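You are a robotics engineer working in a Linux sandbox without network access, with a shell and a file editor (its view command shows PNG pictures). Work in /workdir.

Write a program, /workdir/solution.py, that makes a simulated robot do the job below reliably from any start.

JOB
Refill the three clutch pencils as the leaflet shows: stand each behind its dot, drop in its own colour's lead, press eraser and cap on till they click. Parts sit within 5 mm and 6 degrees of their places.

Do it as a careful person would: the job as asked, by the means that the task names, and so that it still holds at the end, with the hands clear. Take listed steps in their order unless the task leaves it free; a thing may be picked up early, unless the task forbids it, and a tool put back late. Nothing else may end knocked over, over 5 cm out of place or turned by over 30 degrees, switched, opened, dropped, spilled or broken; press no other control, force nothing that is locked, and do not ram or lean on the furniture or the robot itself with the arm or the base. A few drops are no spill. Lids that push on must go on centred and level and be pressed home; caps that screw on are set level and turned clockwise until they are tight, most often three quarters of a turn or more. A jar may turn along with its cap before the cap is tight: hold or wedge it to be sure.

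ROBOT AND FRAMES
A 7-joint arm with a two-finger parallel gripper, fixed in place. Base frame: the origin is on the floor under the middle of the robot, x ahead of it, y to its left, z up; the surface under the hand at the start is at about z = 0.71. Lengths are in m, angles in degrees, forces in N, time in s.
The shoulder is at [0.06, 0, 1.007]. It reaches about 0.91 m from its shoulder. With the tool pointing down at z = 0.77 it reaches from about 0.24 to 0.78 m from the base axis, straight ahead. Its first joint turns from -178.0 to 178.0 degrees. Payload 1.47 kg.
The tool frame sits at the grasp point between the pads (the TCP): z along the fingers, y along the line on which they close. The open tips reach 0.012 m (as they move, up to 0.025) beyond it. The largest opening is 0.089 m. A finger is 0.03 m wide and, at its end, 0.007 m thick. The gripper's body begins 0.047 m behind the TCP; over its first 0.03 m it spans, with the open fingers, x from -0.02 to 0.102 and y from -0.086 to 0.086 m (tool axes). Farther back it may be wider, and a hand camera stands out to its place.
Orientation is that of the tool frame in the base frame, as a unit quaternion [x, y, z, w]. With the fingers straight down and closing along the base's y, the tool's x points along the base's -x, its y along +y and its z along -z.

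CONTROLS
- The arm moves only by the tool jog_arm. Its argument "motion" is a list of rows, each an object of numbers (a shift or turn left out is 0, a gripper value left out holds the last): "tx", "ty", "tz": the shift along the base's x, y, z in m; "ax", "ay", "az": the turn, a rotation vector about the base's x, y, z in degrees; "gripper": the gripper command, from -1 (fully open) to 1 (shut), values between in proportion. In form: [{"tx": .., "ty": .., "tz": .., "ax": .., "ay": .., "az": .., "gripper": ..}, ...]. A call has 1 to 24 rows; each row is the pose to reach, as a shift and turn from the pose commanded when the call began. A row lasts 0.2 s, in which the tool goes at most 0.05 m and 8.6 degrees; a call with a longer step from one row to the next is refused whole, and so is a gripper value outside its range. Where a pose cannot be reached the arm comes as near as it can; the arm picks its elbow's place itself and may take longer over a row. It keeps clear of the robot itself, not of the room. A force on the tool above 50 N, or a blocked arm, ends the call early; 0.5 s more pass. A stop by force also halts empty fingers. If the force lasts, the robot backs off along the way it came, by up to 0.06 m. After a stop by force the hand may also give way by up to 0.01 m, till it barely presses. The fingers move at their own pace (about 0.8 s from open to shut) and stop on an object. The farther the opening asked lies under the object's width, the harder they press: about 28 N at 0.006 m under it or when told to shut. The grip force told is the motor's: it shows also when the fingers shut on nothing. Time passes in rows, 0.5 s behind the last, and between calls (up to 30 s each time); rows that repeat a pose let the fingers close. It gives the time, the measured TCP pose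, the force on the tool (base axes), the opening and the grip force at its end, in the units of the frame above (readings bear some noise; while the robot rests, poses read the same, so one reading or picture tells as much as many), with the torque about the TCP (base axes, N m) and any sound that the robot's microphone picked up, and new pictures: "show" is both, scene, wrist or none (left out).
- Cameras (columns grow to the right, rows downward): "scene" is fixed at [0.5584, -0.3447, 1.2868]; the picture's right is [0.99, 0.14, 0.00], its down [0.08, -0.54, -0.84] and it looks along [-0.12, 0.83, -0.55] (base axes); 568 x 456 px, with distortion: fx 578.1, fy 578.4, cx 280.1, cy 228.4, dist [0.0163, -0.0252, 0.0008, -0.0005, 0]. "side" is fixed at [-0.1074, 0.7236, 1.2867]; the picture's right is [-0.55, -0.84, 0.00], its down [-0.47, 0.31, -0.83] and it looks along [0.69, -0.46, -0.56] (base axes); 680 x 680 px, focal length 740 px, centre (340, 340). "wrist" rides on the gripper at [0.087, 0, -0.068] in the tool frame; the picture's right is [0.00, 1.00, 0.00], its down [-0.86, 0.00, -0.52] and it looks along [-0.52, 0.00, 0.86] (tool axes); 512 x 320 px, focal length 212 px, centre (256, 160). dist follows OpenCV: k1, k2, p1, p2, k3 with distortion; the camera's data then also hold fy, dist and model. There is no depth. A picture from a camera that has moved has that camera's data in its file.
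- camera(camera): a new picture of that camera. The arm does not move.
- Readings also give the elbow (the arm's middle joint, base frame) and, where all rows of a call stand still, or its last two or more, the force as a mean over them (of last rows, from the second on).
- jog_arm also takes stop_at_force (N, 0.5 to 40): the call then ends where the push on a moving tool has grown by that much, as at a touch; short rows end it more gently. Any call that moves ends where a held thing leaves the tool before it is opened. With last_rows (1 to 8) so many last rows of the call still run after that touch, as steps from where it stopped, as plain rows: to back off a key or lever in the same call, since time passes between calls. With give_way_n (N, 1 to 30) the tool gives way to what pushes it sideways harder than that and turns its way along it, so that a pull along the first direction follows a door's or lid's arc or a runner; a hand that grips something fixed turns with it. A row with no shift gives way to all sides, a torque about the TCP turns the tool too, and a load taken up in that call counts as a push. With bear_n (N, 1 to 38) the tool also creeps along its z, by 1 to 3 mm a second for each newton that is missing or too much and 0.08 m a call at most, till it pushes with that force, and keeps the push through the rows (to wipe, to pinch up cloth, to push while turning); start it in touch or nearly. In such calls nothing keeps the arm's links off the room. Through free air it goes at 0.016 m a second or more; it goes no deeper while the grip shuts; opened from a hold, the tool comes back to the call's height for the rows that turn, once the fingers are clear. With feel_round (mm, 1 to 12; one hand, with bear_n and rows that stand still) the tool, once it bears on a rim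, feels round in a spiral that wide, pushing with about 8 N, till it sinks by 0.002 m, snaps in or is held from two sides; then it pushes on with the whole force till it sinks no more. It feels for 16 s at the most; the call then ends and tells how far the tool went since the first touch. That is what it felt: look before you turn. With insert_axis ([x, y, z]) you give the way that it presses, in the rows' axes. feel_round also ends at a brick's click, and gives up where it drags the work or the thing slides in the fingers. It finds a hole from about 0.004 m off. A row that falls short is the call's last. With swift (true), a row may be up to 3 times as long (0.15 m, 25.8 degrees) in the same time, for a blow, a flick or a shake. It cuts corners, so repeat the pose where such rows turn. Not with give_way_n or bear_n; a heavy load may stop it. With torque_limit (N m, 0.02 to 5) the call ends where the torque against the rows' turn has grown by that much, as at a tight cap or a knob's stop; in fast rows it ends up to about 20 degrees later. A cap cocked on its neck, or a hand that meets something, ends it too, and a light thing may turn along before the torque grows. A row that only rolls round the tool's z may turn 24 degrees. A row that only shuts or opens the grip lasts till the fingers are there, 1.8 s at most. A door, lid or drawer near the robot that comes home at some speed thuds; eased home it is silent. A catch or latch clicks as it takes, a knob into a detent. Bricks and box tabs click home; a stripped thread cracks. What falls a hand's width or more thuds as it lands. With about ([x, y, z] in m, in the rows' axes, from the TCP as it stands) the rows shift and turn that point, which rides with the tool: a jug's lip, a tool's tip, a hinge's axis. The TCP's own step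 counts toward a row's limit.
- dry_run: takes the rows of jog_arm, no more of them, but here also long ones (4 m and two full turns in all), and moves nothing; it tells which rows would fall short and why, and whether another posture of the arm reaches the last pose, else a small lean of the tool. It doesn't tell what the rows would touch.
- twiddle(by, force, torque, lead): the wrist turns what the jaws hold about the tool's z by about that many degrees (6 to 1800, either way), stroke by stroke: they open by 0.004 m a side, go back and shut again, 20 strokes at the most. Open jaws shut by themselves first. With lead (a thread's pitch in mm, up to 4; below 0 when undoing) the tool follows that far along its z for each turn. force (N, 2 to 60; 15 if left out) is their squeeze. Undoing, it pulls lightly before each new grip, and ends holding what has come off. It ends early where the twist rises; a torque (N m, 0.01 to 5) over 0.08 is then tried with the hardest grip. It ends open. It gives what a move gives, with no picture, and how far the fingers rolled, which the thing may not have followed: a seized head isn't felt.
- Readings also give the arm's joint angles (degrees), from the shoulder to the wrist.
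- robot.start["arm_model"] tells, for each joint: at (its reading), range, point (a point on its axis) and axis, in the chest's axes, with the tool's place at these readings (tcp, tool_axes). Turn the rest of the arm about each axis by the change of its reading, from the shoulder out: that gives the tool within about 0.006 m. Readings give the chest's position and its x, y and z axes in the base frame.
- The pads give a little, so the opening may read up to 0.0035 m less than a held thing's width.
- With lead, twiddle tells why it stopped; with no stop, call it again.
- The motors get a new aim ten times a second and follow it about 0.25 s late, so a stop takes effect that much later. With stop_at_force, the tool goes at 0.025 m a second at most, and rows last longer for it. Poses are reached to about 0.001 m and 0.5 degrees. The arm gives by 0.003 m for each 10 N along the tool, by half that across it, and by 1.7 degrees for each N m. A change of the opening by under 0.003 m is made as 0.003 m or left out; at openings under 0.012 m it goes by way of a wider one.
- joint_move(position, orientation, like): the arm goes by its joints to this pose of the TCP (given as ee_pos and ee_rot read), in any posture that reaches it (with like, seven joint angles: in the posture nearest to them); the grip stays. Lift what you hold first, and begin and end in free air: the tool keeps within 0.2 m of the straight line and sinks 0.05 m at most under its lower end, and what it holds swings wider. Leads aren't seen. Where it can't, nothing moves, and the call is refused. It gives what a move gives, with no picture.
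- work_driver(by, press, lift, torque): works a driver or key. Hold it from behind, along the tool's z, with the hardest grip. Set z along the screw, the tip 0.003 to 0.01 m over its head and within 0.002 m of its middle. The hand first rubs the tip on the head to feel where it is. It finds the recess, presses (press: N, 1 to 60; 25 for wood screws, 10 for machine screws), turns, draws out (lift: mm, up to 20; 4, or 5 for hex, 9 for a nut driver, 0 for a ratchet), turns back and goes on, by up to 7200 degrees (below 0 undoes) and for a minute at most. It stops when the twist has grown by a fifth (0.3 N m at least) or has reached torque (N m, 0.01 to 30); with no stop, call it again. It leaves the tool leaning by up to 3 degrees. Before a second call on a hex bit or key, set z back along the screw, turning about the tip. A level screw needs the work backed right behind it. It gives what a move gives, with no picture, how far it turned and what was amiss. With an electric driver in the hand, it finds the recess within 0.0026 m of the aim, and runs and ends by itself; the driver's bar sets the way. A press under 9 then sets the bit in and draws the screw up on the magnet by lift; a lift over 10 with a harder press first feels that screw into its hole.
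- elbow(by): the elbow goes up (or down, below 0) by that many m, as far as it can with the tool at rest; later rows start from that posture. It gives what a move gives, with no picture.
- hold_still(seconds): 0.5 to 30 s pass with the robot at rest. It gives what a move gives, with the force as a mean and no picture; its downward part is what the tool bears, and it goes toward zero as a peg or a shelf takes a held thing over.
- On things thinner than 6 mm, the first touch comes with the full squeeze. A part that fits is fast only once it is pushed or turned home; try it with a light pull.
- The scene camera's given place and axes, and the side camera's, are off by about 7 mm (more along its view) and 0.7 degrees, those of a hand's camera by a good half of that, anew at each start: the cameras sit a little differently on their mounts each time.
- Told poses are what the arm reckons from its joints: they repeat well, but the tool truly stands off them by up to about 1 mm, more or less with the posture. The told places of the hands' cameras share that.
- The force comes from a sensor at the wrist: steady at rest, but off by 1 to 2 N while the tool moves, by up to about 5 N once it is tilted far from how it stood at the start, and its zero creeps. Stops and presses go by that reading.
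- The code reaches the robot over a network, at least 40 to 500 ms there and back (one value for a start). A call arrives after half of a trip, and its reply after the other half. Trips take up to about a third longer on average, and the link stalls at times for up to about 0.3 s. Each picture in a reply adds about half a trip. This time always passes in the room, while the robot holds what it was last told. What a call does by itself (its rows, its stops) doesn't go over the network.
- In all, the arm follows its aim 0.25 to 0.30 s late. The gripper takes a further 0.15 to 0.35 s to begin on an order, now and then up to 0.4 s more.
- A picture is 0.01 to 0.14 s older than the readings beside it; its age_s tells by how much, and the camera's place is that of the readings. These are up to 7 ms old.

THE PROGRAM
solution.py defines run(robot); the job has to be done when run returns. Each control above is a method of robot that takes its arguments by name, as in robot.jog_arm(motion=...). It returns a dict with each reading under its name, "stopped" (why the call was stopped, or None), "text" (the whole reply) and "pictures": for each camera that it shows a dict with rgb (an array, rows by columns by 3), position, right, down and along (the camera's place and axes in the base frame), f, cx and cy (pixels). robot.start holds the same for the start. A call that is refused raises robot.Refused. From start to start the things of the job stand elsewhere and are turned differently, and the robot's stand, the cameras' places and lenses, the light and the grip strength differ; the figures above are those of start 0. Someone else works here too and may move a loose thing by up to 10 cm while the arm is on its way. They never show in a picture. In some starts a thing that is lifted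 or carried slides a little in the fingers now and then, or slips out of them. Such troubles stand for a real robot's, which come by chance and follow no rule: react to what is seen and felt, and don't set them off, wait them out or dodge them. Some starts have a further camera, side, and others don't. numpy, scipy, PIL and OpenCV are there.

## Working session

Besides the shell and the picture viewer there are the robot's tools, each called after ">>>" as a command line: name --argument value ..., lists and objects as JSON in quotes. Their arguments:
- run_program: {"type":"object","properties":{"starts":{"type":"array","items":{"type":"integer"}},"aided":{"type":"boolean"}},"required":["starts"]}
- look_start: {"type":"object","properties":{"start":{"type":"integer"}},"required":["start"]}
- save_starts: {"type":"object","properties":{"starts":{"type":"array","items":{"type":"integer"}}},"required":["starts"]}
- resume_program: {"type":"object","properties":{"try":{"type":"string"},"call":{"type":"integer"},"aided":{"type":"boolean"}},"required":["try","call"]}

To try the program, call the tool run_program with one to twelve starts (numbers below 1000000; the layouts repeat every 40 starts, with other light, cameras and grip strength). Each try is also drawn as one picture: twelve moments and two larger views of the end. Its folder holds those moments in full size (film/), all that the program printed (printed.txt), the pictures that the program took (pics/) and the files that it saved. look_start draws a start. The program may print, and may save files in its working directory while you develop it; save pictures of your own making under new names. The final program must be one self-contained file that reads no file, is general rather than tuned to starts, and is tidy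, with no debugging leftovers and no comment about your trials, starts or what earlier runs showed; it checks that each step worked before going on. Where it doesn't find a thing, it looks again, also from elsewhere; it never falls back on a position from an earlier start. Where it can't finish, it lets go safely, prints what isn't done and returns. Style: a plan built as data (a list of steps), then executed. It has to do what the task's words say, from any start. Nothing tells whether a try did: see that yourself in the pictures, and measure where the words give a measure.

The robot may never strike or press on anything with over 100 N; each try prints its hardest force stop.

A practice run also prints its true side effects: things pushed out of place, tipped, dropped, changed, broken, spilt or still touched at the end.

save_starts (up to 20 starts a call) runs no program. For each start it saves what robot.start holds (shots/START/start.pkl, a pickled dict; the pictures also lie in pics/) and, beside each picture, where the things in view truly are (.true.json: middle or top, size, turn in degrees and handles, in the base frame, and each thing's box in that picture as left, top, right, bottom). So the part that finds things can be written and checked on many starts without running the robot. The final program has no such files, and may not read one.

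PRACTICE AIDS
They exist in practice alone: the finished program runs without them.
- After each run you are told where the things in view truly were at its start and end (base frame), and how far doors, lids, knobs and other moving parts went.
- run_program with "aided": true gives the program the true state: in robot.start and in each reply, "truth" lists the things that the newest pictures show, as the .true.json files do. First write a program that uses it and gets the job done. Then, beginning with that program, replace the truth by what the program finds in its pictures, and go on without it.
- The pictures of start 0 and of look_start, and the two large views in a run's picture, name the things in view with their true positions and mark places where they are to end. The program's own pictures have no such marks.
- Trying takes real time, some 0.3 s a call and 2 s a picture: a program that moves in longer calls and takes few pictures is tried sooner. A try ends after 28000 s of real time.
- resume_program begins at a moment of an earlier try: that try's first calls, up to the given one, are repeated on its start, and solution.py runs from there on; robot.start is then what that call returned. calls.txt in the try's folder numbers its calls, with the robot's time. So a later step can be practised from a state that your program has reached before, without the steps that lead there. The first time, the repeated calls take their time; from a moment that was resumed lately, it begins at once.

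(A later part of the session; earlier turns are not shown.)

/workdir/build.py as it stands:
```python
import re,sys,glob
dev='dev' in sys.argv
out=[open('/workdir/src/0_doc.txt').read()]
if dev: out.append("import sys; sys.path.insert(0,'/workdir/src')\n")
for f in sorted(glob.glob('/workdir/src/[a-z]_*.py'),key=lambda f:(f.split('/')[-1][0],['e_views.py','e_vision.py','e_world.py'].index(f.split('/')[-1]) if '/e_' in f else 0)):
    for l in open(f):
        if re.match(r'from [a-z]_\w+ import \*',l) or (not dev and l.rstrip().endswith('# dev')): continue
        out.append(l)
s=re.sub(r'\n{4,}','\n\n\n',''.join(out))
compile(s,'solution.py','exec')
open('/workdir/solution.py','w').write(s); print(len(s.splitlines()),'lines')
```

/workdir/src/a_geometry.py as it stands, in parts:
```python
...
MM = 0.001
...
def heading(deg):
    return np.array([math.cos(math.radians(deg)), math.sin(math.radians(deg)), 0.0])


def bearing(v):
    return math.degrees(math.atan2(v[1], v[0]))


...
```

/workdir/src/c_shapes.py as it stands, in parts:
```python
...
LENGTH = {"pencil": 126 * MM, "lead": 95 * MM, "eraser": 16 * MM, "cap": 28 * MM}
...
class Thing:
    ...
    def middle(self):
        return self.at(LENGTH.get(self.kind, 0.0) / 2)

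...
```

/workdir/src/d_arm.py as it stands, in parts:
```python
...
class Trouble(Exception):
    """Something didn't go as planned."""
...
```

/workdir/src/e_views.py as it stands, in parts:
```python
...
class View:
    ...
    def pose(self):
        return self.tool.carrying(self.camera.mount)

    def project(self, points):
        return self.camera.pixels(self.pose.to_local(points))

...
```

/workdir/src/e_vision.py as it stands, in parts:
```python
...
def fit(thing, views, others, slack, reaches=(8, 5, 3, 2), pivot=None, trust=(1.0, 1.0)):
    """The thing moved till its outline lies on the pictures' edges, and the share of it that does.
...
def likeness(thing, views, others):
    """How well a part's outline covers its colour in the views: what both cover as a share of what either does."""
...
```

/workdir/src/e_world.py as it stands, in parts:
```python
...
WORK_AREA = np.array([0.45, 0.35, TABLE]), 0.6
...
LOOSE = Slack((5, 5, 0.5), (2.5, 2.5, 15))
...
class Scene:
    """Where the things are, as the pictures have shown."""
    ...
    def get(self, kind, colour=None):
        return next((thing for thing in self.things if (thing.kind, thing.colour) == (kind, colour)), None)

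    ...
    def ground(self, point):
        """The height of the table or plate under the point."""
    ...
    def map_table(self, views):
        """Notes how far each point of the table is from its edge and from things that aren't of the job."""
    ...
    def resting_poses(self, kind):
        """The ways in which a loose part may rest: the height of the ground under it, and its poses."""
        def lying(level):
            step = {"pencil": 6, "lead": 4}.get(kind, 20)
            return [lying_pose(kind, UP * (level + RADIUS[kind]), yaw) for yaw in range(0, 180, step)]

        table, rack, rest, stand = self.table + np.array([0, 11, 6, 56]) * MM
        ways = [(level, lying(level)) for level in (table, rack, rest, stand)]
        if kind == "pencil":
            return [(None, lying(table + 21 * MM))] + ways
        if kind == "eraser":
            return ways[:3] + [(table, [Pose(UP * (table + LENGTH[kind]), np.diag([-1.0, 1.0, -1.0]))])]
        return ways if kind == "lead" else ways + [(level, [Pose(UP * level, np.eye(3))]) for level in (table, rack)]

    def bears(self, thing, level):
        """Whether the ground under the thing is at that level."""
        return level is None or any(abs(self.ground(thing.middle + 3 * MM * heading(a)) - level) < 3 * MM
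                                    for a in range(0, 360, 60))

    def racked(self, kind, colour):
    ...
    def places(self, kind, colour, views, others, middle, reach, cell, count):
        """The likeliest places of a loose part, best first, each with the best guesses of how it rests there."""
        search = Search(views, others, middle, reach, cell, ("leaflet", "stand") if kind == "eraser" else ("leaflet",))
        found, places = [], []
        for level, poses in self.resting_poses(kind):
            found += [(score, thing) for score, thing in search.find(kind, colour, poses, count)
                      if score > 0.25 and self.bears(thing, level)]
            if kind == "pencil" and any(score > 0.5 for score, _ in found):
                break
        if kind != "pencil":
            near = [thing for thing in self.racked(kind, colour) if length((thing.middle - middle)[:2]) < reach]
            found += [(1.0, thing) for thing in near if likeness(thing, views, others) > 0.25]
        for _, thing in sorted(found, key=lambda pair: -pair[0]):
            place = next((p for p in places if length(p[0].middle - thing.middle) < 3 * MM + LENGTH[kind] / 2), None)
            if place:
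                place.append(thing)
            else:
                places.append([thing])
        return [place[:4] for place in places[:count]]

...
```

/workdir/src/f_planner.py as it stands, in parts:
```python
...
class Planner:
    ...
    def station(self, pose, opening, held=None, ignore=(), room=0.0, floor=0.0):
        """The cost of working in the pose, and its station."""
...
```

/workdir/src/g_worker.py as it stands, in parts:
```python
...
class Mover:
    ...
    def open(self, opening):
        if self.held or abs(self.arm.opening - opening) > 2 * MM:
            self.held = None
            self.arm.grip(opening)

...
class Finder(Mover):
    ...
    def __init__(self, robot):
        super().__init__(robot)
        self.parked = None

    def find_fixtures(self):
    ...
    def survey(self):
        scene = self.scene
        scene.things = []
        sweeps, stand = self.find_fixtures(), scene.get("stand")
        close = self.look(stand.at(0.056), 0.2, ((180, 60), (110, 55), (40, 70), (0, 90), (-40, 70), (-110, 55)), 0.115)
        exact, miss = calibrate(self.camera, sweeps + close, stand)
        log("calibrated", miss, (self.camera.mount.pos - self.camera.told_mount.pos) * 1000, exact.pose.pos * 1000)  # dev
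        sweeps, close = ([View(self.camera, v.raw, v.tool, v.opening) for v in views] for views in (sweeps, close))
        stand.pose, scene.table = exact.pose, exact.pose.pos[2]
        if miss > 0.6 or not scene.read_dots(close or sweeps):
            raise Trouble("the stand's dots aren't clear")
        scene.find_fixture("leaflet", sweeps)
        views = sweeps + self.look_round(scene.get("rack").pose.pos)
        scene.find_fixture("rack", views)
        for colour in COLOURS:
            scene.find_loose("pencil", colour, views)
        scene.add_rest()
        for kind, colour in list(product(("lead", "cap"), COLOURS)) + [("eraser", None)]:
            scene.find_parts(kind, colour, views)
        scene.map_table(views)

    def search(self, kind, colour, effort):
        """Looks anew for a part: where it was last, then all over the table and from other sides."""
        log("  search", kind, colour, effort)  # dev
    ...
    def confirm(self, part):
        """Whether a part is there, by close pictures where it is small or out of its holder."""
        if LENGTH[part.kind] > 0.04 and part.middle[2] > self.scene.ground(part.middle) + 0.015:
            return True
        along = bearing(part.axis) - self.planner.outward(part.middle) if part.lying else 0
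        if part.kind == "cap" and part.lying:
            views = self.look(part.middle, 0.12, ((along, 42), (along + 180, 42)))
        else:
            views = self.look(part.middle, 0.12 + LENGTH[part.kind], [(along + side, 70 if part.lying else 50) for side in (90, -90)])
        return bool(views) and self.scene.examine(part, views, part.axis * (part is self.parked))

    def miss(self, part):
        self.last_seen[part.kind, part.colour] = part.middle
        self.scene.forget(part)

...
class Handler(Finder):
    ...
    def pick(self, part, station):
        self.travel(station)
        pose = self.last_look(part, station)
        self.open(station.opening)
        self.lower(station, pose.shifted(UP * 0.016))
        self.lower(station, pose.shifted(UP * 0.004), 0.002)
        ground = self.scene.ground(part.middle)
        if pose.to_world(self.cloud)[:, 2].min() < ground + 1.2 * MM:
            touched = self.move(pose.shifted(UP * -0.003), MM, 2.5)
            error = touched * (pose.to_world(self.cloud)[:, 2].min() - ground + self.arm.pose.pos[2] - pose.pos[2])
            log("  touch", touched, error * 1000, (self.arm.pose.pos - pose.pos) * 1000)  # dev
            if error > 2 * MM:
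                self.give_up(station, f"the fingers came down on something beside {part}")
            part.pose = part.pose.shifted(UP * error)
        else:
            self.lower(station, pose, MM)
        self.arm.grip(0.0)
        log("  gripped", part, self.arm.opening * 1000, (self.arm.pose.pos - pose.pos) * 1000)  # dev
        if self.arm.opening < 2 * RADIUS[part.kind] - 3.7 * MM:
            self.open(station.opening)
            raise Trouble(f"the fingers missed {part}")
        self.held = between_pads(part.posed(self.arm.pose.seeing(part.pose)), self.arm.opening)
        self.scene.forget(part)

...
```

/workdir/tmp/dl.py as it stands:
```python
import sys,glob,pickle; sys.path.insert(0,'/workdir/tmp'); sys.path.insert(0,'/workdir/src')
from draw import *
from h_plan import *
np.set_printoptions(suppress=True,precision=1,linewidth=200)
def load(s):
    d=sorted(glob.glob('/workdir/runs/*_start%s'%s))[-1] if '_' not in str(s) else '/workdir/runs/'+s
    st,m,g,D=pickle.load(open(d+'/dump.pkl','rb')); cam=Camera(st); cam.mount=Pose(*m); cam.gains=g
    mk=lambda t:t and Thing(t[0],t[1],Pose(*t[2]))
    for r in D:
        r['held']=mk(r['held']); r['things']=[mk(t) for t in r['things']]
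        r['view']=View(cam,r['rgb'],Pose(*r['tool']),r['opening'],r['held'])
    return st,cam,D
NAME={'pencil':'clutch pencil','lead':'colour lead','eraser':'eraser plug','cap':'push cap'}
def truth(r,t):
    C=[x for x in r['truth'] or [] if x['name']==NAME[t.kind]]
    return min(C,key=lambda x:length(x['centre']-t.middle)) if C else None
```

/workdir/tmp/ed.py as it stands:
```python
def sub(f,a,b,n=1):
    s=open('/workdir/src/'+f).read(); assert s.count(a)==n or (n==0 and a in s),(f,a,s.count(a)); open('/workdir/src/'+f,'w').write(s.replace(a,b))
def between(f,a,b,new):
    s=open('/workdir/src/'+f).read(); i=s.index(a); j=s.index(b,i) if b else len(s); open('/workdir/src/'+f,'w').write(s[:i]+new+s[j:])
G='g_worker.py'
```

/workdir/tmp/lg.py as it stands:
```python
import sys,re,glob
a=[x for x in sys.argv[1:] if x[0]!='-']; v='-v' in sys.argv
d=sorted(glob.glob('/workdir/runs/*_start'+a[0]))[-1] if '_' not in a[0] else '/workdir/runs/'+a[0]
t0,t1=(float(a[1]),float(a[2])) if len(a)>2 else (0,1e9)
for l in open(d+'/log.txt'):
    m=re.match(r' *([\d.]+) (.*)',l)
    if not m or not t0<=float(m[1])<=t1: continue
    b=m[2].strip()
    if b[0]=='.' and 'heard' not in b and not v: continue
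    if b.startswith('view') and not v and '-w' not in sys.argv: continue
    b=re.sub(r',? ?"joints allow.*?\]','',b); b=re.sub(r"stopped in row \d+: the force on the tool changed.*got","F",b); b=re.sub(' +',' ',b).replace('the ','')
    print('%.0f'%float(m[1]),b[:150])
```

>>> run_program --starts '[95,96]' --aided true

```text
start 95: the program ran to its end; ended at 995 s after 495 calls; force stops 0; side effects: none; picture: runs/024_start95/film.png
truly, at the start (base frame, m): pencil stand middle [0.516, 0.439, 0.738], turned 35.0 degrees; clutch pencil middle [0.326, 0.548, 0.738], turned 119.0 degrees; colour lead middle [0.76, 0.23, 0.769], turned -45.0 degrees; clutch pencil middle [0.368, 0.572, 0.738], turned 119.0 degrees; colour lead middle [0.696, 0.294, 0.769], turned -45.0 degrees; clutch pencil middle [0.284, 0.525, 0.738], turned 119.0 degrees; colour lead middle [0.728, 0.262, 0.769], turned -45.0 degrees; eraser plug middle [0.738, 0.295, 0.714], turned -126.0 degrees; push cap middle [0.689, 0.159, 0.735], turned -45.0 degrees; eraser plug middle [0.62, 0.385, 0.714], turned -74.0 degrees; push cap middle [0.654, 0.168, 0.728], turned -135.0 degrees; eraser plug middle [0.768, 0.15, 0.714], turned -136.0 degrees; push cap middle [0.626, 0.223, 0.735], turned -45.0 degrees; pencil rest middle [0.324, 0.551, 0.723], turned -61.0 degrees
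truly, at the end (base frame, m): pencil stand middle [0.516, 0.439, 0.738], turned 35.0 degrees; clutch pencil middle [0.471, 0.416, 0.785], turned 152.0 degrees; colour lead middle [0.472, 0.416, 0.781], turned -23.0 degrees; clutch pencil middle [0.514, 0.444, 0.785], turned -60.0 degrees; colour lead middle [0.66, 0.277, 0.724], turned 18.0 degrees; clutch pencil middle [0.628, 0.449, 0.718], turned -144.0 degrees; colour lead middle [0.728, 0.262, 0.769], turned -45.0 degrees; eraser plug middle [0.738, 0.295, 0.714], turned -126.0 degrees; push cap middle [0.472, 0.416, 0.848], turned -41.0 degrees; eraser plug middle [0.472, 0.416, 0.85], turned 121.0 degrees; push cap middle [0.654, 0.168, 0.728], turned -135.0 degrees; eraser plug middle [0.524, 0.347, 0.714], turned 44.0 degrees; push cap middle [0.626, 0.223, 0.735], turned -45.0 degrees; pencil rest middle [0.324, 0.551, 0.723], turned -61.0 degrees; pencil leaflet middle [0.753, 0.546, 0.843], turned -48.0 degrees; refill rack middle [0.693, 0.227, 0.735], turned -45.0 degrees
truly, parts that move: top grey drawer slides from 0 (shut) to 400 (open) mm: 0 at the start, 0 to 0 on the way, 0 at the end; remote volume down button slides from 0 (shut) to 2 (open) mm: -0 at the start, -0 to -0 on the way, -0 at the end
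stand the left pencil behind its dot: the pink pencil slipped out of the fingers
stand the right pencil behind its dot: the green pencil slipped out of the fingers
stand the right pencil behind its dot: the fingers missed the green pencil
stand the right pencil behind its dot: the fingers missed the green pencil
stand the right pencil behind its dot: the fingers missed the green pencil
stand the right pencil behind its dot: the fingers missed the green pencil
stand the right pencil behind its dot: the fingers missed the green pencil
drop the lead into the middle pencil: the blue lead slipped out of the fingers
drop the lead into the middle pencil: no blue lead is to be seen
the eraser slipped out of the fingers
press an eraser into the left pencil: the eraser isn't on the pencil
press an eraser into the left pencil: the fingers have no room at the eraser
the pink cap slipped out of the fingers
Not done: stand the right pencil behind its dot; drop the lead into the middle pencil; drop the lead into the right pencil; press an eraser into the middle pencil; press an eraser into the right pencil; press the cap onto the middle pencil; press the cap onto the right pencil

start 96: the program ran to its end; ended at 1081 s after 557 calls; force stops 2, the hardest at 53 N; side effects: none; picture: runs/024_start96/film.png
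truly, at the start (base frame, m): pencil stand middle [0.571, 0.317, 0.738], turned -112.0 degrees; clutch pencil middle [0.344, 0.461, 0.738], turned 128.0 degrees; colour lead middle [0.76, 0.159, 0.769], turned -45.0 degrees; clutch pencil middle [0.382, 0.49, 0.738], turned 128.0 degrees; colour lead middle [0.697, 0.223, 0.769], turned -45.0 degrees; clutch pencil middle [0.306, 0.431, 0.738], turned 128.0 degrees; colour lead middle [0.728, 0.191, 0.769], turned -45.0 degrees; eraser plug middle [0.602, 0.127, 0.714], turned 177.0 degrees; push cap middle [0.689, 0.088, 0.735], turned -45.0 degrees; eraser plug middle [0.721, 0.245, 0.714], turned -63.0 degrees; push cap middle [0.658, 0.12, 0.735], turned -45.0 degrees; eraser plug middle [0.725, 0.124, 0.723], turned -45.0 degrees; push cap middle [0.626, 0.152, 0.735], turned -45.0 degrees; refill rack middle [0.693, 0.156, 0.735], turned -45.0 degrees
truly, at the end (base frame, m): pencil stand middle [0.571, 0.317, 0.738], turned -112.0 degrees; clutch pencil middle [0.595, 0.362, 0.785], turned 139.0 degrees; colour lead middle [0.596, 0.361, 0.782], turned -116.0 degrees; clutch pencil middle [0.577, 0.315, 0.785], turned 119.0 degrees; colour lead middle [0.646, 0.253, 0.758], turned -24.0 degrees; clutch pencil middle [0.557, 0.269, 0.785], turned 176.0 degrees; colour lead middle [0.587, 0.298, 0.814], turned -45.0 degrees; eraser plug middle [0.602, 0.127, 0.714], turned 177.0 degrees; push cap middle [0.596, 0.361, 0.849], turned -41.0 degrees; eraser plug middle [0.721, 0.245, 0.714], turned -63.0 degrees; push cap middle [0.657, 0.12, 0.735], turned -45.0 degrees; eraser plug middle [0.596, 0.361, 0.85], turned -96.0 degrees; push cap middle [0.625, 0.152, 0.735], turned -45.0 degrees; pencil leaflet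 middle [0.694, 0.547, 0.843], turned -46.0 degrees; refill rack middle [0.692, 0.155, 0.735], turned -45.0 degrees; pencil rest middle [0.342, 0.463, 0.723], turned -52.0 degrees
truly, parts that move: top grey drawer slides from 0 (shut) to 400 (open) mm: 0 at the start, 0 to 0 on the way, 0 at the end; remote volume down button slides from 0 (shut) to 2 (open) mm: -0 at the start, -0 to -0 on the way, -0 at the end
stand the left pencil behind its dot: the pink pencil slipped out of the fingers
stand the left pencil behind its dot: the pink pencil doesn't go in
stand the right pencil behind its dot: the green pencil slipped out of the fingers
drop the lead into the middle pencil: the blue lead slipped out of the fingers
drop the lead into the middle pencil: no blue lead is to be seen
drop the lead into the right pencil: the green lead slipped out of the fingers
drop the lead into the right pencil: no green lead is to be seen
the eraser slipped out of the fingers
the pink cap slipped out of the fingers
Not done: drop the lead into the middle pencil; drop the lead into the right pencil; press an eraser into the middle pencil; press an eraser into the right pencil; press the cap onto the middle pencil; press the cap onto the right pencil
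```

```bash
cd /workdir && python3 tmp/lg.py 95 | sed 's/  */ /g' | awk '$1>200 && $1<700' | grep -E "DEVDROP|loose|TROUBLE|examine|grasp|park|low way|last look|gripped|touch" | cut -c1-130 | head -28; echo; python3 tmp/lg.py 96 | sed 's/  */ /g' | awk '$1>140 && $1<460' | grep -E "DEVDROP|loose|TROUBLE|examine|grasp|park|low way|in hand|base|gripped| tap |50 N|above" | cut -c1-130 | head -48
```

```text
203 last look 0.79 0.79 [ 1.4 0.4 -0.1] -0.27
211 gripped pink pencil 13.50 [-0.4 0. 0.1]
262 grasp green pencil fitting lean -53 29.00 [ 83. 52. -9. 52. -18. 104. 136.]
273 last look 0.74 0.80 [ 0. 0.1 -0. ] 0.03
280 gripped green pencil 14.00 [ 0.5 -0.6 0.1]
287 DEVDROP green pencil
291 TROUBLE green pencil slipped out of fingers
312 loose pencil green 0.56 [624. 448. 737.] z-0
312 grasp green pencil spare lean -99 29.85 [ 38. 58. 1. 38. -1. 79. -90.]
327 last look 0.28 0.48 [-0.3 2. -0. ] -1.43
334 gripped green pencil 0.00 [ 0.2 0.2 -0.2]
336 TROUBLE fingers missed green pencil
339 grasp green pencil spare lean -99 29.83 [ 37. 59. 3. 37. -2. 80. -88.]
350 last look 0.31 0.53 [-0.9 2.9 -0.2] -1.74
357 gripped green pencil 0.00 [-0.3 0.5 0.1]
359 TROUBLE fingers missed green pencil
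362 grasp green pencil spare lean 98 30.53 [37. 50. 2. 53. -2. 68. 94.]
376 last look 0.29 0.46 [-3.1 2.4 -0.1] 4.44
384 gripped green pencil 0.00 [ 0.3 -0.6 0.1]
385 TROUBLE fingers missed green pencil
388 grasp green pencil spare lean 99 30.74 [40. 50. -3. 54. 2. 68. 88.]
399 last look 0.28 0.47 [-0.4 2.6 -0.1] -0.33
406 gripped green pencil 0.00 [ 0.1 -0.7 0.6]
408 TROUBLE fingers missed green pencil
411 grasp green pencil spare lean -100 30.84 [ 38. 51. 2. 53. -1. 68. -90.]
425 last look 0.43 0.54 [-3.3 1.7 0.1] -1.24
433 gripped green pencil 0.00 [-0. 0.2 0.5]
434 TROUBLE fingers missed green pencil

154 gripped pink pencil 13.90 [ 0.3 -0.2 -0.5]
157 DEVDROP pink pencil
162 TROUBLE pink pencil slipped out of fingers
179 loose pencil pink 0.69 [410. 393. 736.] z0
179 grasp pink pencil fitting lean -38 29.00 [ 71. 30. -6. 92. -36. 84. 130.]
197 gripped pink pencil 13.50 [ 0.4 -0.5 0.3]
215 in hand 0.46 tip [ 3.4 -0.1 6. ] lean 2.79
215 base 0.94 moved [-0.2 -0.1 -0. ] off hole [-0.2 -0.1 -0. ]
220 tap 0 0 depth -5.27 off [-0.4 -0.1]
224 tap 1 0 depth -5.02 off [0.7 0.5]
228 tap -1 0 depth -5.23 off [0.5 0.3]
231 tap 0 1 depth -5.25 off [ 0.7 -0.4]
235 tap 0 -1 depth -5.20 off [-1. 0.2]
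239 tap 2 0 depth -5.04 off [ 0.8 -0.7]
243 tap -2 0 depth -5.14 off [ 0.2 -0.2]
247 tap 1.30 1.30 depth -5.33 off [-0.1 0.1]
251 tap -1.30 -1.30 depth -5.23 off [0.4 0.4]
255 tap 1.30 -1.30 depth -5.30 off [-0. 0.1]
259 tap -1.30 1.30 depth -5.43 off [ 0.4 -0.2]
260 TROUBLE pink pencil doesn't go in
260 park at [826.2 18.3 736.8]
260 low way 0 []
306 examine pink pencil 0.78 [838.4 10.1 717.6] yaw 151 z -0.01 rw 0.58
306 grasp pink pencil fitting lean -54 29.00 [ 3. 44. 3. 74. -38. 36. 60.]
328 gripped pink pencil 13.50 [ 0.4 -1.1 -0.2]
348 in hand 0.65 tip [-0.9 -0. 0.5] lean -0.96
348 base 0.93 moved [ 0.1 -0.1 -0. ] off hole [ 0.1 -0.1 -0. ]
356 tap 0 0 depth 16.13 off [0.1 0. ]
375 grasp green pencil fitting lean -54 29.00 [ 82. 26. -8. 95. -26. 84. 134.]
393 gripped green pencil 13.50 [-0.5 -0.4 0.2]
400 DEVDROP green pencil
403 TROUBLE green pencil slipped out of fingers
421 loose pencil green 0.48 [606. 237. 717.] z-0
434 examine green pencil 0.71 [605.9 234.3 723.7] yaw -85 z 0.01 rw 1.00
434 grasp green pencil fitting lean -44 28.98 [ 10. 25. -3. 101. 53. 64. -116.]
453 gripped green pencil 14.90 [ 0.5 0.6 -0.4]
```

```bash
cd /workdir && grep -nE "F \[ *-?[2-9][0-9]\.|F \[[^]]* -?[2-9][0-9]\.| N" runs/024_start96/log.txt | sed 's/  */ /g' | cut -c1-230 | grep -v "as much as" | head; python3 tmp/lg.py 95 | sed 's/  */ /g' | awk '$1>434 && $1<700' | grep -E "DEVDROP|loose|TROUBLE|examine|search" | cut -c1-130 | head -9; python3 - <<'E'
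import sys,time; sys.path.insert(0,'/workdir/tmp')
from dl import *
st,cam,D=load(95)
R=[r for r in D if 462<r['time']<490]
sc=Scene(); sc.things=R[0]['things']; sc.table=sc.get('stand').pose.pos[2]; V=[r['view'] for r in R]
print([r['time'] for r in R])
for pl in sc.places('lead','blue',V,sc.things,*WORK_AREA,2*MM,3):
    for g in pl:
        w,sh=fit(g,V,sc.things,LOOSE); print(g.middle*1000,bearing(g.axis),'->',w.middle*1000,round(sh,2),round(likeness(w,V,sc.things),2))
out=[]
for v in V[:3]:
    c=v.project(np.array([.660,.277,.724])).astype(int); x0,y0=max(c[0]-60,0),max(c[1]-50,0)
    o=np.zeros((100,120,3),np.uint8); im=v.raw[y0:y0+100,x0:x0+120]; o[:im.shape[0],:im.shape[1]]=im
    out.append(cv2.resize(np.clip(o*1.3,0,255).astype(np.uint8),None,fx=3,fy=3,interpolation=cv2.INTER_CUBIC))
cv2.imwrite('/workdir/tmp/a.png',np.hstack(out)[...,::-1])
E
```

```text
60: 62.9 loose eraser None 0.68 [725. 124. 725.] z1 0.64 [722. 245. 714.] z-0 0.64 [602. 128. 714.] z-0 0.49 [718. 243. 725.] z-0 0.43 [761. 155. 725.] z0
815:1057.3 . 533 F [-2.5 1.3 25.9] p [601.6 365. 895.7] op 0.0
816:1059.1 ! 534 {'stopped in row 3': 'the force on the tool passed its limit at 53 N (the readings are from after the stop); the commanded pose is now the measured one', 'stopped': 'stopped in row 3: the force on the tool passed 
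818:1064.6 . 535 F [-4.3 3.4 25.8] p [601.9 368. 894.1] op 0.0
819:1066.5 ! 536 {'heard': 'snap', 'stopped in row 3': 'the force on the tool passed its limit at 50 N (the readings are from after the stop); the commanded pose is now the measured one', 'stopped': 'stopped in row 3: the force on
460 DEVDROP blue lead
464 TROUBLE blue lead slipped out of fingers
464 search lead blue 0
482 loose lead blue
482 search lead blue 1
564 loose lead blue
564 search lead blue 2
627 loose lead blue
627 TROUBLE no blue lead is to be seen
[471.5, 475.6, 482.1]
```

View /workdir/tmp/a.png

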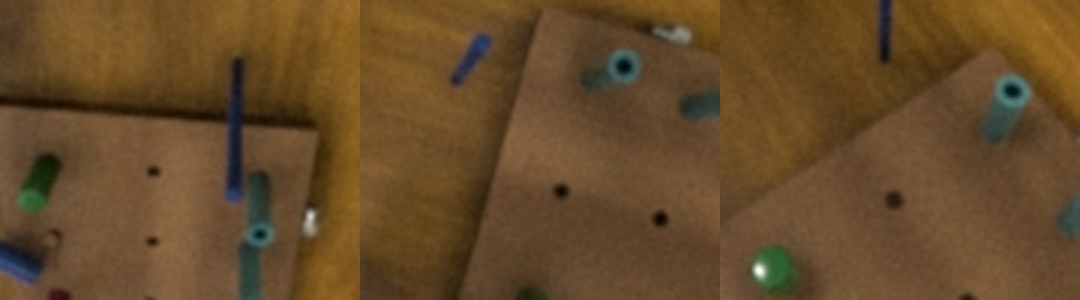

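```bash
cd /workdir && python3 - <<'E'
import sys; sys.path.insert(0,'tmp')
from ed import *
sub('e_world.py','''        if kind == "pencil":
            return [(None, lying(table + 21 * MM))] + ways
''','''        if kind == "pencil":
            return [(rest, lying(table + 21 * MM))] + ways if self.get("rest") else [(table, lying(table + 21 * MM))]
''')
sub('e_world.py','''        return ways if kind == "lead" else ways + [(level''','''        return ways + [(level''')
sub('e_world.py','''        return level is None or any(abs(self.ground(thing.middle + 3 * MM * heading(a)) - level) < 3 * MM
                                    for a in range(0, 360, 60))
''','''        return any(abs(self.ground(thing.middle + 3 * MM * heading(a)) - level) < 3 * MM for a in range(0, 360, 60))
''')
sub('e_world.py','''            if kind == "pencil" and any(score > 0.5 for score, _ in found):
                break
''','')
sub(G,'''        self.parked = None
''','''        self.undisturbed, self.parked = [], None
''')
sub(G,'''        scene.map_table(views)
''','''        scene.map_table(views)
        self.undisturbed = [thing for thing in scene.things
                            if thing.kind in ("pencil", "lead") and thing.middle[2] > scene.table + 0.02]
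''')
sub(G,'''        if LENGTH[part.kind] > 0.04 and part.middle[2] > self.scene.ground(part.middle) + 0.015:
''','''        if part in self.undisturbed:
''')
sub(G,'''"""Whether a part is there, by close pictures where it is small or out of its holder."""''','''"""Whether a part is there, by close pictures unless it is a long one that hasn't left its holder."""''')
sub(G,'''            self.open(station.opening)
            raise Trouble(f"the fingers missed {part}")''','''            self.open(station.opening)
            self.miss(part)
            raise Trouble(f"the fingers missed {part}")''')
E
grep -n "def resting_poses" -A16 src/e_world.py; grep -n "def add_rest" -A8 src/e_world.py; python3 - <<'E'
import json,glob
import numpy as np
zs=[]
for s in range(40):
    T=[]
    for f in glob.glob(f'/workdir/shots/{s}/pics/*.true.json'):
        d=json.load(open(f)); T+= d if isinstance(d,list) else d.get('things',d)
    P={(round(t['centre'][0],3),round(t['centre'][1],3),t['centre'][2]) for t in T if t['name']=='clutch pencil'}
    L={(round(t['centre'][0],3),round(t['centre'][1],3),t['centre'][2]) for t in T if t['name']=='colour lead'}
    zs.append((tuple(sorted({p[2] for p in P})),len(P),tuple(sorted({p[2] for p in L})),len(L)))
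import collections; print(collections.Counter(zs))
E
```

```text
130:    def resting_poses(self, kind):
131-        """The ways in which a loose part may rest: the height of the ground under it, and its poses."""
132-        def lying(level):
133-            step = {"pencil": 6, "lead": 4}.get(kind, 20)
134-            return [lying_pose(kind, UP * (level + RADIUS[kind]), yaw) for yaw in range(0, 180, step)]
135-
136-        table, rack, rest, stand = self.table + np.array([0, 11, 6, 56]) * MM
137-        ways = [(level, lying(level)) for level in (table, rack, rest, stand)]
138-        if kind == "pencil":
139-            return [(rest, lying(table + 21 * MM))] + ways if self.get("rest") else [(table, lying(table + 21 * MM))]
140-        if kind == "eraser":
141-            return ways[:3] + [(table, [Pose(UP * (table + LENGTH[kind]), np.diag([-1.0, 1.0, -1.0]))])]
142-        return ways + [(level, [Pose(UP * level, np.eye(3))]) for level in (table, rack)]
143-
144-    def bears(self, thing, level):
145-        """Whether the ground under the thing is at that level."""
146-        return any(abs(self.ground(thing.middle + 3 * MM * heading(a)) - level) < 3 * MM for a in range(0, 360, 60))
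108:    def add_rest(self):
109-        """The rest is under the pencils that lie well above the table."""
110-        pencils = [thing for thing in self.things if thing.kind == "pencil" and thing.middle[2] > self.table + 0.02]
111-        if pencils:
112-            nose = -unit(sum(pencil.axis * np.sign(pencil.axis @ pencils[0].axis) for pencil in pencils))
113-            middle = np.mean([pencil.at(66 * MM) for pencil in pencils], 0)
114-            self.things.append(Thing("rest", None, Pose(np.r_[middle[:2], self.table], turn(UP, bearing(nose)))))
115-
116-    def map_table(self, views):
Counter({((0.738,), 3, (0.769,), 3): 40})
```

```bash
cd /workdir && python3 build.py dev && cat > tmp/rv.py <<'E'
import sys,glob,re
for s in sys.argv[1:]:
    d=sorted(glob.glob('/workdir/runs/*_start'+s))[-1]; L=open(d+'/log.txt').read().splitlines()
    taps=[];out=[];step='';low=[]
    for l in L:
        w=l.split()
        if 'STEP' in l: step=' '.join(w[2:-2]); step=next((k for k in('lead','eraser','cap','stand') if k in step),'')[:1]; taps.append([step,0])
        if ' tap ' in l: taps[-1][1]+=1
        if 'low way' in l: low.append(w[-1][:3])
        if any(k in l for k in('TROUBLE','blocked','no view','blind','short by','tidy','passed its limit')): out.append(' '.join(w)[:70])
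    print(s,'taps',' '.join(k+str(n) for k,n in taps if k),'| low',*low,'|',' ; '.join(out)[:500])
E
```

```text
1913 lines
```

>>> run_program --starts '[97,98,99,100,101,102]'

```text
start 97: the program ran to its end; ended at 1173 s after 470 calls; force stops 0; side effects: none; picture: runs/025_start97/film.png
truly, at the start (base frame, m): pencil stand middle [0.416, 0.4, 0.738], turned -47.0 degrees; clutch pencil middle [0.19, 0.517, 0.738], turned 141.0 degrees; colour lead middle [0.619, 0.23, 0.769], turned -45.0 degrees; clutch pencil middle [0.221, 0.554, 0.738], turned 141.0 degrees; colour lead middle [0.555, 0.294, 0.769], turned -45.0 degrees; clutch pencil middle [0.16, 0.479, 0.738], turned 141.0 degrees; colour lead middle [0.587, 0.262, 0.769], turned -45.0 degrees; eraser plug middle [0.514, 0.15, 0.714], turned -131.0 degrees; push cap middle [0.548, 0.159, 0.735], turned -45.0 degrees; eraser plug middle [0.551, 0.226, 0.723], turned -45.0 degrees; push cap middle [0.516, 0.191, 0.735], turned -45.0 degrees; eraser plug middle [0.501, 0.316, 0.714], turned -174.0 degrees; push cap middle [0.484, 0.223, 0.735], turned -45.0 degrees; pencil rest middle [0.188, 0.519, 0.723], turned -39.0 degrees
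truly, at the end (base frame, m): pencil stand middle [0.416, 0.4, 0.738], turned -47.0 degrees; clutch pencil middle [0.386, 0.442, 0.785], turned 122.0 degrees; colour lead middle [0.386, 0.441, 0.781], turned -116.0 degrees; clutch pencil middle [0.42, 0.405, 0.785], turned 116.0 degrees; colour lead middle [0.421, 0.404, 0.781], turned -49.0 degrees; clutch pencil middle [0.454, 0.367, 0.785], turned -60.0 degrees; colour lead middle [0.454, 0.368, 0.781], turned -10.0 degrees; eraser plug middle [0.454, 0.367, 0.85], turned 148.0 degrees; push cap middle [0.387, 0.441, 0.848], turned -104.0 degrees; eraser plug middle [0.387, 0.441, 0.85], turned 1.0 degrees; push cap middle [0.42, 0.404, 0.848], turned -122.0 degrees; eraser plug middle [0.42, 0.404, 0.85], turned 143.0 degrees; push cap middle [0.454, 0.367, 0.848], turned -134.0 degrees; pencil leaflet middle [0.524, 0.573, 0.843], turned -35.0 degrees; refill rack middle [0.551, 0.226, 0.735], turned -45.0 degrees; pencil rest middle [0.188, 0.519, 0.723], turned -39.0 degrees
truly, parts that move: top grey drawer slides from 0 (shut) to 400 (open) mm: 0 at the start, 0 to 0 on the way, 0 at the end; remote volume down button slides from 0 (shut) to 2 (open) mm: -0 at the start, -0 to -0 on the way, -0 at the end
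All three pencils are refilled.

start 98: the program ran to its end; ended at 985 s after 439 calls; force stops 0; side effects: none; picture: runs/025_start98/film.png
truly, at the start (base frame, m): pencil stand middle [0.557, 0.33, 0.738], turned 109.0 degrees; clutch pencil middle [0.34, 0.467, 0.738], turned 153.0 degrees; colour lead middle [0.728, 0.162, 0.769], turned -44.0 degrees; clutch pencil middle [0.362, 0.51, 0.738], turned 153.0 degrees; colour lead middle [0.664, 0.225, 0.769], turned -44.0 degrees; clutch pencil middle [0.319, 0.424, 0.738], turned 153.0 degrees; colour lead middle [0.696, 0.194, 0.769], turned -44.0 degrees; eraser plug middle [0.75, 0.211, 0.714], turned -99.0 degrees; push cap middle [0.659, 0.091, 0.735], turned -44.0 degrees; eraser plug middle [0.794, 0.09, 0.714], turned 158.0 degrees; push cap middle [0.626, 0.122, 0.735], turned -44.0 degrees; eraser plug middle [0.693, 0.127, 0.723], turned -44.0 degrees; push cap middle [0.594, 0.153, 0.735], turned -44.0 degrees; refill rack middle [0.661, 0.158, 0.735], turned -44.0 degrees
truly, at the end (base frame, m): pencil stand middle [0.557, 0.33, 0.738], turned 109.0 degrees; clutch pencil middle [0.568, 0.28, 0.785], turned -59.0 degrees; colour lead middle [0.568, 0.281, 0.781], turned -106.0 degrees; clutch pencil middle [0.551, 0.329, 0.785], turned 117.0 degrees; colour lead middle [0.551, 0.327, 0.781], turned -50.0 degrees; clutch pencil middle [0.535, 0.376, 0.785], turned 117.0 degrees; colour lead middle [0.536, 0.376, 0.781], turned -62.0 degrees; eraser plug middle [0.535, 0.376, 0.85], turned 131.0 degrees; push cap middle [0.567, 0.281, 0.848], turned -45.0 degrees; eraser plug middle [0.567, 0.281, 0.85], turned -169.0 degrees; push cap middle [0.551, 0.328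, 0.848], turned -75.0 degrees; eraser plug middle [0.551, 0.328, 0.85], turned 29.0 degrees; push cap middle [0.535, 0.376, 0.848], turned -89.0 degrees; pencil leaflet middle [0.741, 0.464, 0.843], turned -40.0 degrees; refill rack middle [0.66, 0.158, 0.735], turned -44.0 degrees; pencil rest middle [0.337, 0.469, 0.723], turned -27.0 degrees
truly, parts that move: top grey drawer slides from 0 (shut) to 400 (open) mm: 0 at the start, 0 to 0 on the way, 0 at the end
All three pencils are refilled.

start 99: the program ran to its end; ended at 1158 s after 532 calls; force stops 0; side effects: none; picture: runs/025_start99/film.png
truly, at the start (base frame, m): pencil stand middle [0.425, 0.392, 0.738], turned 1.0 degrees; clutch pencil middle [0.188, 0.517, 0.738], turned 142.0 degrees; colour lead middle [0.619, 0.23, 0.769], turned -45.0 degrees; clutch pencil middle [0.217, 0.555, 0.738], turned 142.0 degrees; colour lead middle [0.555, 0.294, 0.769], turned -45.0 degrees; clutch pencil middle [0.158, 0.479, 0.738], turned 142.0 degrees; colour lead middle [0.587, 0.262, 0.769], turned -45.0 degrees; eraser plug middle [0.51, 0.156, 0.714], turned -138.0 degrees; push cap middle [0.548, 0.176, 0.728], turned -46.0 degrees; eraser plug middle [0.647, 0.243, 0.714], turned 49.0 degrees; push cap middle [0.516, 0.191, 0.735], turned -45.0 degrees; eraser plug middle [0.568, 0.124, 0.714], turned -76.0 degrees; push cap middle [0.484, 0.223, 0.735], turned -45.0 degrees; pencil rest middle [0.185, 0.519, 0.723], turned -38.0 degrees; eraser middle [0.226, 0.693, 0.716], turned -30.0 degrees; pencil leaflet middle [0.586, 0.531, 0.843], turned -43.0 degrees
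truly, at the end (base frame, m): pencil stand middle [0.425, 0.392, 0.738], turned 1.0 degrees; clutch pencil middle [0.375, 0.398, 0.785], turned 103.0 degrees; colour lead middle [0.375, 0.397, 0.781], turned -116.0 degrees; clutch pencil middle [0.425, 0.399, 0.785], turned 122.0 degrees; colour lead middle [0.425, 0.398, 0.781], turned -35.0 degrees; clutch pencil middle [0.476, 0.398, 0.785], turned -30.0 degrees; colour lead middle [0.476, 0.399, 0.782], turned -48.0 degrees; eraser plug middle [0.426, 0.398, 0.85], turned 88.0 degrees; push cap middle [0.375, 0.397, 0.848], turned 0.0 degrees; push cap middle [0.426, 0.398, 0.848], turned -180.0 degrees; eraser plug middle [0.475, 0.399, 0.85], turned 72.0 degrees; push cap middle [0.475, 0.399, 0.849], turned -135.0 degrees; pencil leaflet middle [0.586, 0.531, 0.843], turned -43.0 degrees; refill rack middle [0.551, 0.226, 0.735], turned -45.0 degrees; pencil rest middle [0.185, 0.519, 0.723], turned -38.0 degrees; television middle [0.628, 0.752, 1.012], turned -45.0 degrees
truly, parts that move: top grey drawer slides from 0 (shut) to 400 (open) mm: 0 at the start, 0 to 0 on the way, 0 at the end
press an eraser into the middle pencil: the eraser isn't where it was
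All three pencils are refilled.

start 100: the program ran to its end; ended at 1038 s after 484 calls; force stops 0; side effects: none; picture: runs/025_start100/film.png
truly, at the start (base frame, m): pencil stand middle [0.493, 0.485, 0.738], turned -43.0 degrees; clutch pencil middle [0.239, 0.597, 0.738], turned 144.0 degrees; colour lead middle [0.689, 0.301, 0.769], turned -45.0 degrees; clutch pencil middle [0.267, 0.636, 0.738], turned 144.0 degrees; colour lead middle [0.626, 0.364, 0.769], turned -45.0 degrees; clutch pencil middle [0.211, 0.558, 0.738], turned 144.0 degrees; colour lead middle [0.657, 0.333, 0.769], turned -45.0 degrees; eraser plug middle [0.64, 0.181, 0.714], turned -138.0 degrees; push cap middle [0.619, 0.23, 0.735], turned -45.0 degrees; eraser plug middle [0.74, 0.299, 0.714], turned 179.0 degrees; push cap middle [0.58, 0.253, 0.728], turned -148.0 degrees; eraser plug middle [0.622, 0.412, 0.714], turned -158.0 degrees; push cap middle [0.555, 0.294, 0.735], turned -45.0 degrees; refill rack middle [0.622, 0.297, 0.735], turned -45.0 degrees
truly, at the end (base frame, m): pencil stand middle [0.493, 0.485, 0.738], turned -43.0 degrees; clutch pencil middle [0.46, 0.523, 0.785], turned 150.0 degrees; colour lead middle [0.46, 0.523, 0.781], turned -121.0 degrees; clutch pencil middle [0.496, 0.49, 0.785], turned 150.0 degrees; colour lead middle [0.497, 0.489, 0.781], turned -48.0 degrees; clutch pencil middle [0.534, 0.455, 0.785], turned -75.0 degrees; colour lead middle [0.534, 0.456, 0.781], turned -43.0 degrees; eraser plug middle [0.534, 0.456, 0.85], turned -87.0 degrees; push cap middle [0.461, 0.523, 0.848], turned -45.0 degrees; push cap middle [0.497, 0.489, 0.848], turned 135.0 degrees; push cap middle [0.534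, 0.456, 0.848], turned -45.0 degrees; pencil leaflet middle [0.62, 0.621, 0.843], turned -49.0 degrees; refill rack middle [0.622, 0.297, 0.735], turned -45.0 degrees; pencil rest middle [0.236, 0.599, 0.723], turned -36.0 degrees; television middle [0.699, 0.823, 1.012], turned -45.0 degrees; top grey drawer middle [0.411, 0.538, 0.549], slid to 0.0 (shut 0.0, open 0.4)
truly, parts that move: top grey drawer slides from 0 (shut) to 400 (open) mm: 0 at the start, 0 to 0 on the way, 0 at the end; remote volume down button slides from 0 (shut) to 2 (open) mm: -0 at the start, -0 to -0 on the way, -0 at the end; remote volume up button slides from 0 (shut) to 2 (open) mm: -0 at the start, -0 to -0 on the way, -0 at the end
All three pencils are refilled.

start 101: the program ran to its end; ended at 1116 s after 472 calls; force stops 0; side effects: none; picture: runs/025_start101/film.png
truly, at the start (base frame, m): pencil stand middle [0.527, 0.349, 0.738], turned -26.0 degrees; clutch pencil middle [0.31, 0.48, 0.738], turned 155.0 degrees; colour lead middle [0.725, 0.194, 0.769], turned -45.0 degrees; clutch pencil middle [0.331, 0.523, 0.738], turned 155.0 degrees; colour lead middle [0.661, 0.258, 0.769], turned -45.0 degrees; clutch pencil middle [0.29, 0.436, 0.738], turned 155.0 degrees; colour lead middle [0.693, 0.226, 0.769], turned -45.0 degrees; eraser plug middle [0.754, 0.211, 0.714], turned 51.0 degrees; push cap middle [0.654, 0.124, 0.735], turned -45.0 degrees; eraser plug middle [0.658, 0.191, 0.723], turned -45.0 degrees; push cap middle [0.622, 0.156, 0.735], turned -45.0 degrees; eraser plug middle [0.58, 0.116, 0.714], turned 77.0 degrees; push cap middle [0.59, 0.187, 0.735], turned -45.0 degrees; pencil rest middle [0.308, 0.481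, 0.723], turned -25.0 degrees; eraser middle [0.332, 0.658, 0.716], turned -30.0 degrees; pencil leaflet middle [0.666, 0.516, 0.843], turned -53.0 degrees
truly, at the end (base frame, m): pencil stand middle [0.527, 0.349, 0.738], turned -26.0 degrees; clutch pencil middle [0.484, 0.378, 0.785], turned 117.0 degrees; colour lead middle [0.484, 0.377, 0.781], turned -131.0 degrees; clutch pencil middle [0.529, 0.355, 0.785], turned 120.0 degrees; colour lead middle [0.53, 0.354, 0.781], turned -45.0 degrees; clutch pencil middle [0.575, 0.331, 0.785], turned -75.0 degrees; colour lead middle [0.575, 0.331, 0.782], turned -45.0 degrees; push cap middle [0.485, 0.377, 0.848], turned -45.0 degrees; eraser plug middle [0.53, 0.354, 0.85], turned -105.0 degrees; push cap middle [0.53, 0.354, 0.848], turned -90.0 degrees; eraser plug middle [0.485, 0.377, 0.85], turned 120.0 degrees; push cap middle [0.574, 0.332, 0.849], turned -90.0 degrees; pencil leaflet middle [0.666, 0.516, 0.843], turned -53.0 degrees; refill rack middle [0.657, 0.191, 0.735], turned -45.0 degrees; pencil rest middle [0.307, 0.48, 0.723], turned -25.0 degrees; television middle [0.734, 0.717, 1.012], turned -45.0 degrees
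truly, parts that move: top grey drawer slides from 0 (shut) to 400 (open) mm: 0 at the start, 0 to 0 on the way, 0 at the end; remote volume down button slides from 0 (shut) to 2 (open) mm: -0 at the start, -0 to -0 on the way, -0 at the end
All three pencils are refilled.

start 102: the program ran to its end; ended at 1222 s after 536 calls; force stops 0; side effects: none; picture: runs/025_start102/film.png
truly, at the start (base frame, m): pencil stand middle [0.361, 0.319, 0.738], turned -74.0 degrees; clutch pencil middle [0.196, 0.46, 0.738], turned 117.0 degrees; colour lead middle [0.583, 0.195, 0.769], turned -45.0 degrees; clutch pencil middle [0.239, 0.482, 0.738], turned 117.0 degrees; colour lead middle [0.52, 0.258, 0.769], turned -45.0 degrees; clutch pencil middle [0.153, 0.438, 0.738], turned 117.0 degrees; colour lead middle [0.551, 0.226, 0.769], turned -45.0 degrees; eraser plug middle [0.569, 0.123, 0.714], turned -53.0 degrees; push cap middle [0.513, 0.124, 0.735], turned -45.0 degrees; eraser plug middle [0.595, 0.226, 0.714], turned 54.0 degrees; push cap middle [0.481, 0.156, 0.735], turned -45.0 degrees; eraser plug middle [0.633, 0.194, 0.714], turned 155.0 degrees; push cap middle [0.454, 0.201, 0.728], turned 55.0 degrees; refill rack middle [0.516, 0.191, 0.735], turned -45.0 degrees
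truly, at the end (base frame, m): pencil stand middle [0.361, 0.319, 0.738], turned -74.0 degrees; clutch pencil middle [0.353, 0.37, 0.785], turned 107.0 degrees; colour lead middle [0.353, 0.369, 0.781], turned -118.0 degrees; clutch pencil middle [0.368, 0.321, 0.785], turned 0.0 degrees; colour lead middle [0.367, 0.321, 0.782], turned 60.0 degrees; clutch pencil middle [0.383, 0.273, 0.785], turned 15.0 degrees; colour lead middle [0.382, 0.272, 0.781], turned -10.0 degrees; eraser plug middle [0.367, 0.321, 0.85], turned -11.0 degrees; push cap middle [0.354, 0.369, 0.848], turned -148.0 degrees; eraser plug middle [0.382, 0.272, 0.85], turned 12.0 degrees; push cap middle [0.367, 0.321, 0.849], turned -45.0 degrees; eraser plug middle [0.354, 0.369, 0.85], turned -34.0 degrees; push cap middle [0.382, 0.272, 0.848], turned 45.0 degrees; refill rack middle [0.515, 0.191, 0.735], turned -45.0 degrees; pencil leaflet middle [0.508, 0.53, 0.843], turned -34.0 degrees; pencil rest middle [0.195, 0.463, 0.723], turned -63.0 degrees
truly, parts that move: top grey drawer slides from 0 (shut) to 400 (open) mm: 0 at the start, 0 to 0 on the way, 0 at the end
All three pencils are refilled.
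```

```bash
cd /workdir && python3 tmp/rv.py 97 98 99 100 101 102
```

```text
97 taps s1 s1 s2 l1 l1 l3 e2 e1 e1 c1 c1 c1 | low 45. 45. | 
98 taps s1 s1 s1 l1 l1 l1 e1 e1 e3 c1 c1 c1 | low [] | 
99 taps s1 s1 s1 l1 l1 l1 e0 e1 e1 e1 c1 c1 c1 | low 24. 24. 64. | 506.5 TROUBLE the eraser isn't where it was
100 taps s1 s1 s1 l1 l1 l1 e1 e1 e1 c3 c1 c1 | low 90. 65. | 
101 taps s1 s1 s1 l1 l1 l1 e1 e1 e1 c1 c1 c1 | low 64. | 826.9 short by [ 1.2 2.3 -0.2] ; 826.9 blocked: the hand met something or fell short ; 828.0 ! 345 {'out of reach, approached as far as the arm can': 'row 1 
102 taps s1 s1 s1 l1 l1 l1 e3 e1 e3 c1 c1 c1 | low 24. 24. 64. 44. | 
```

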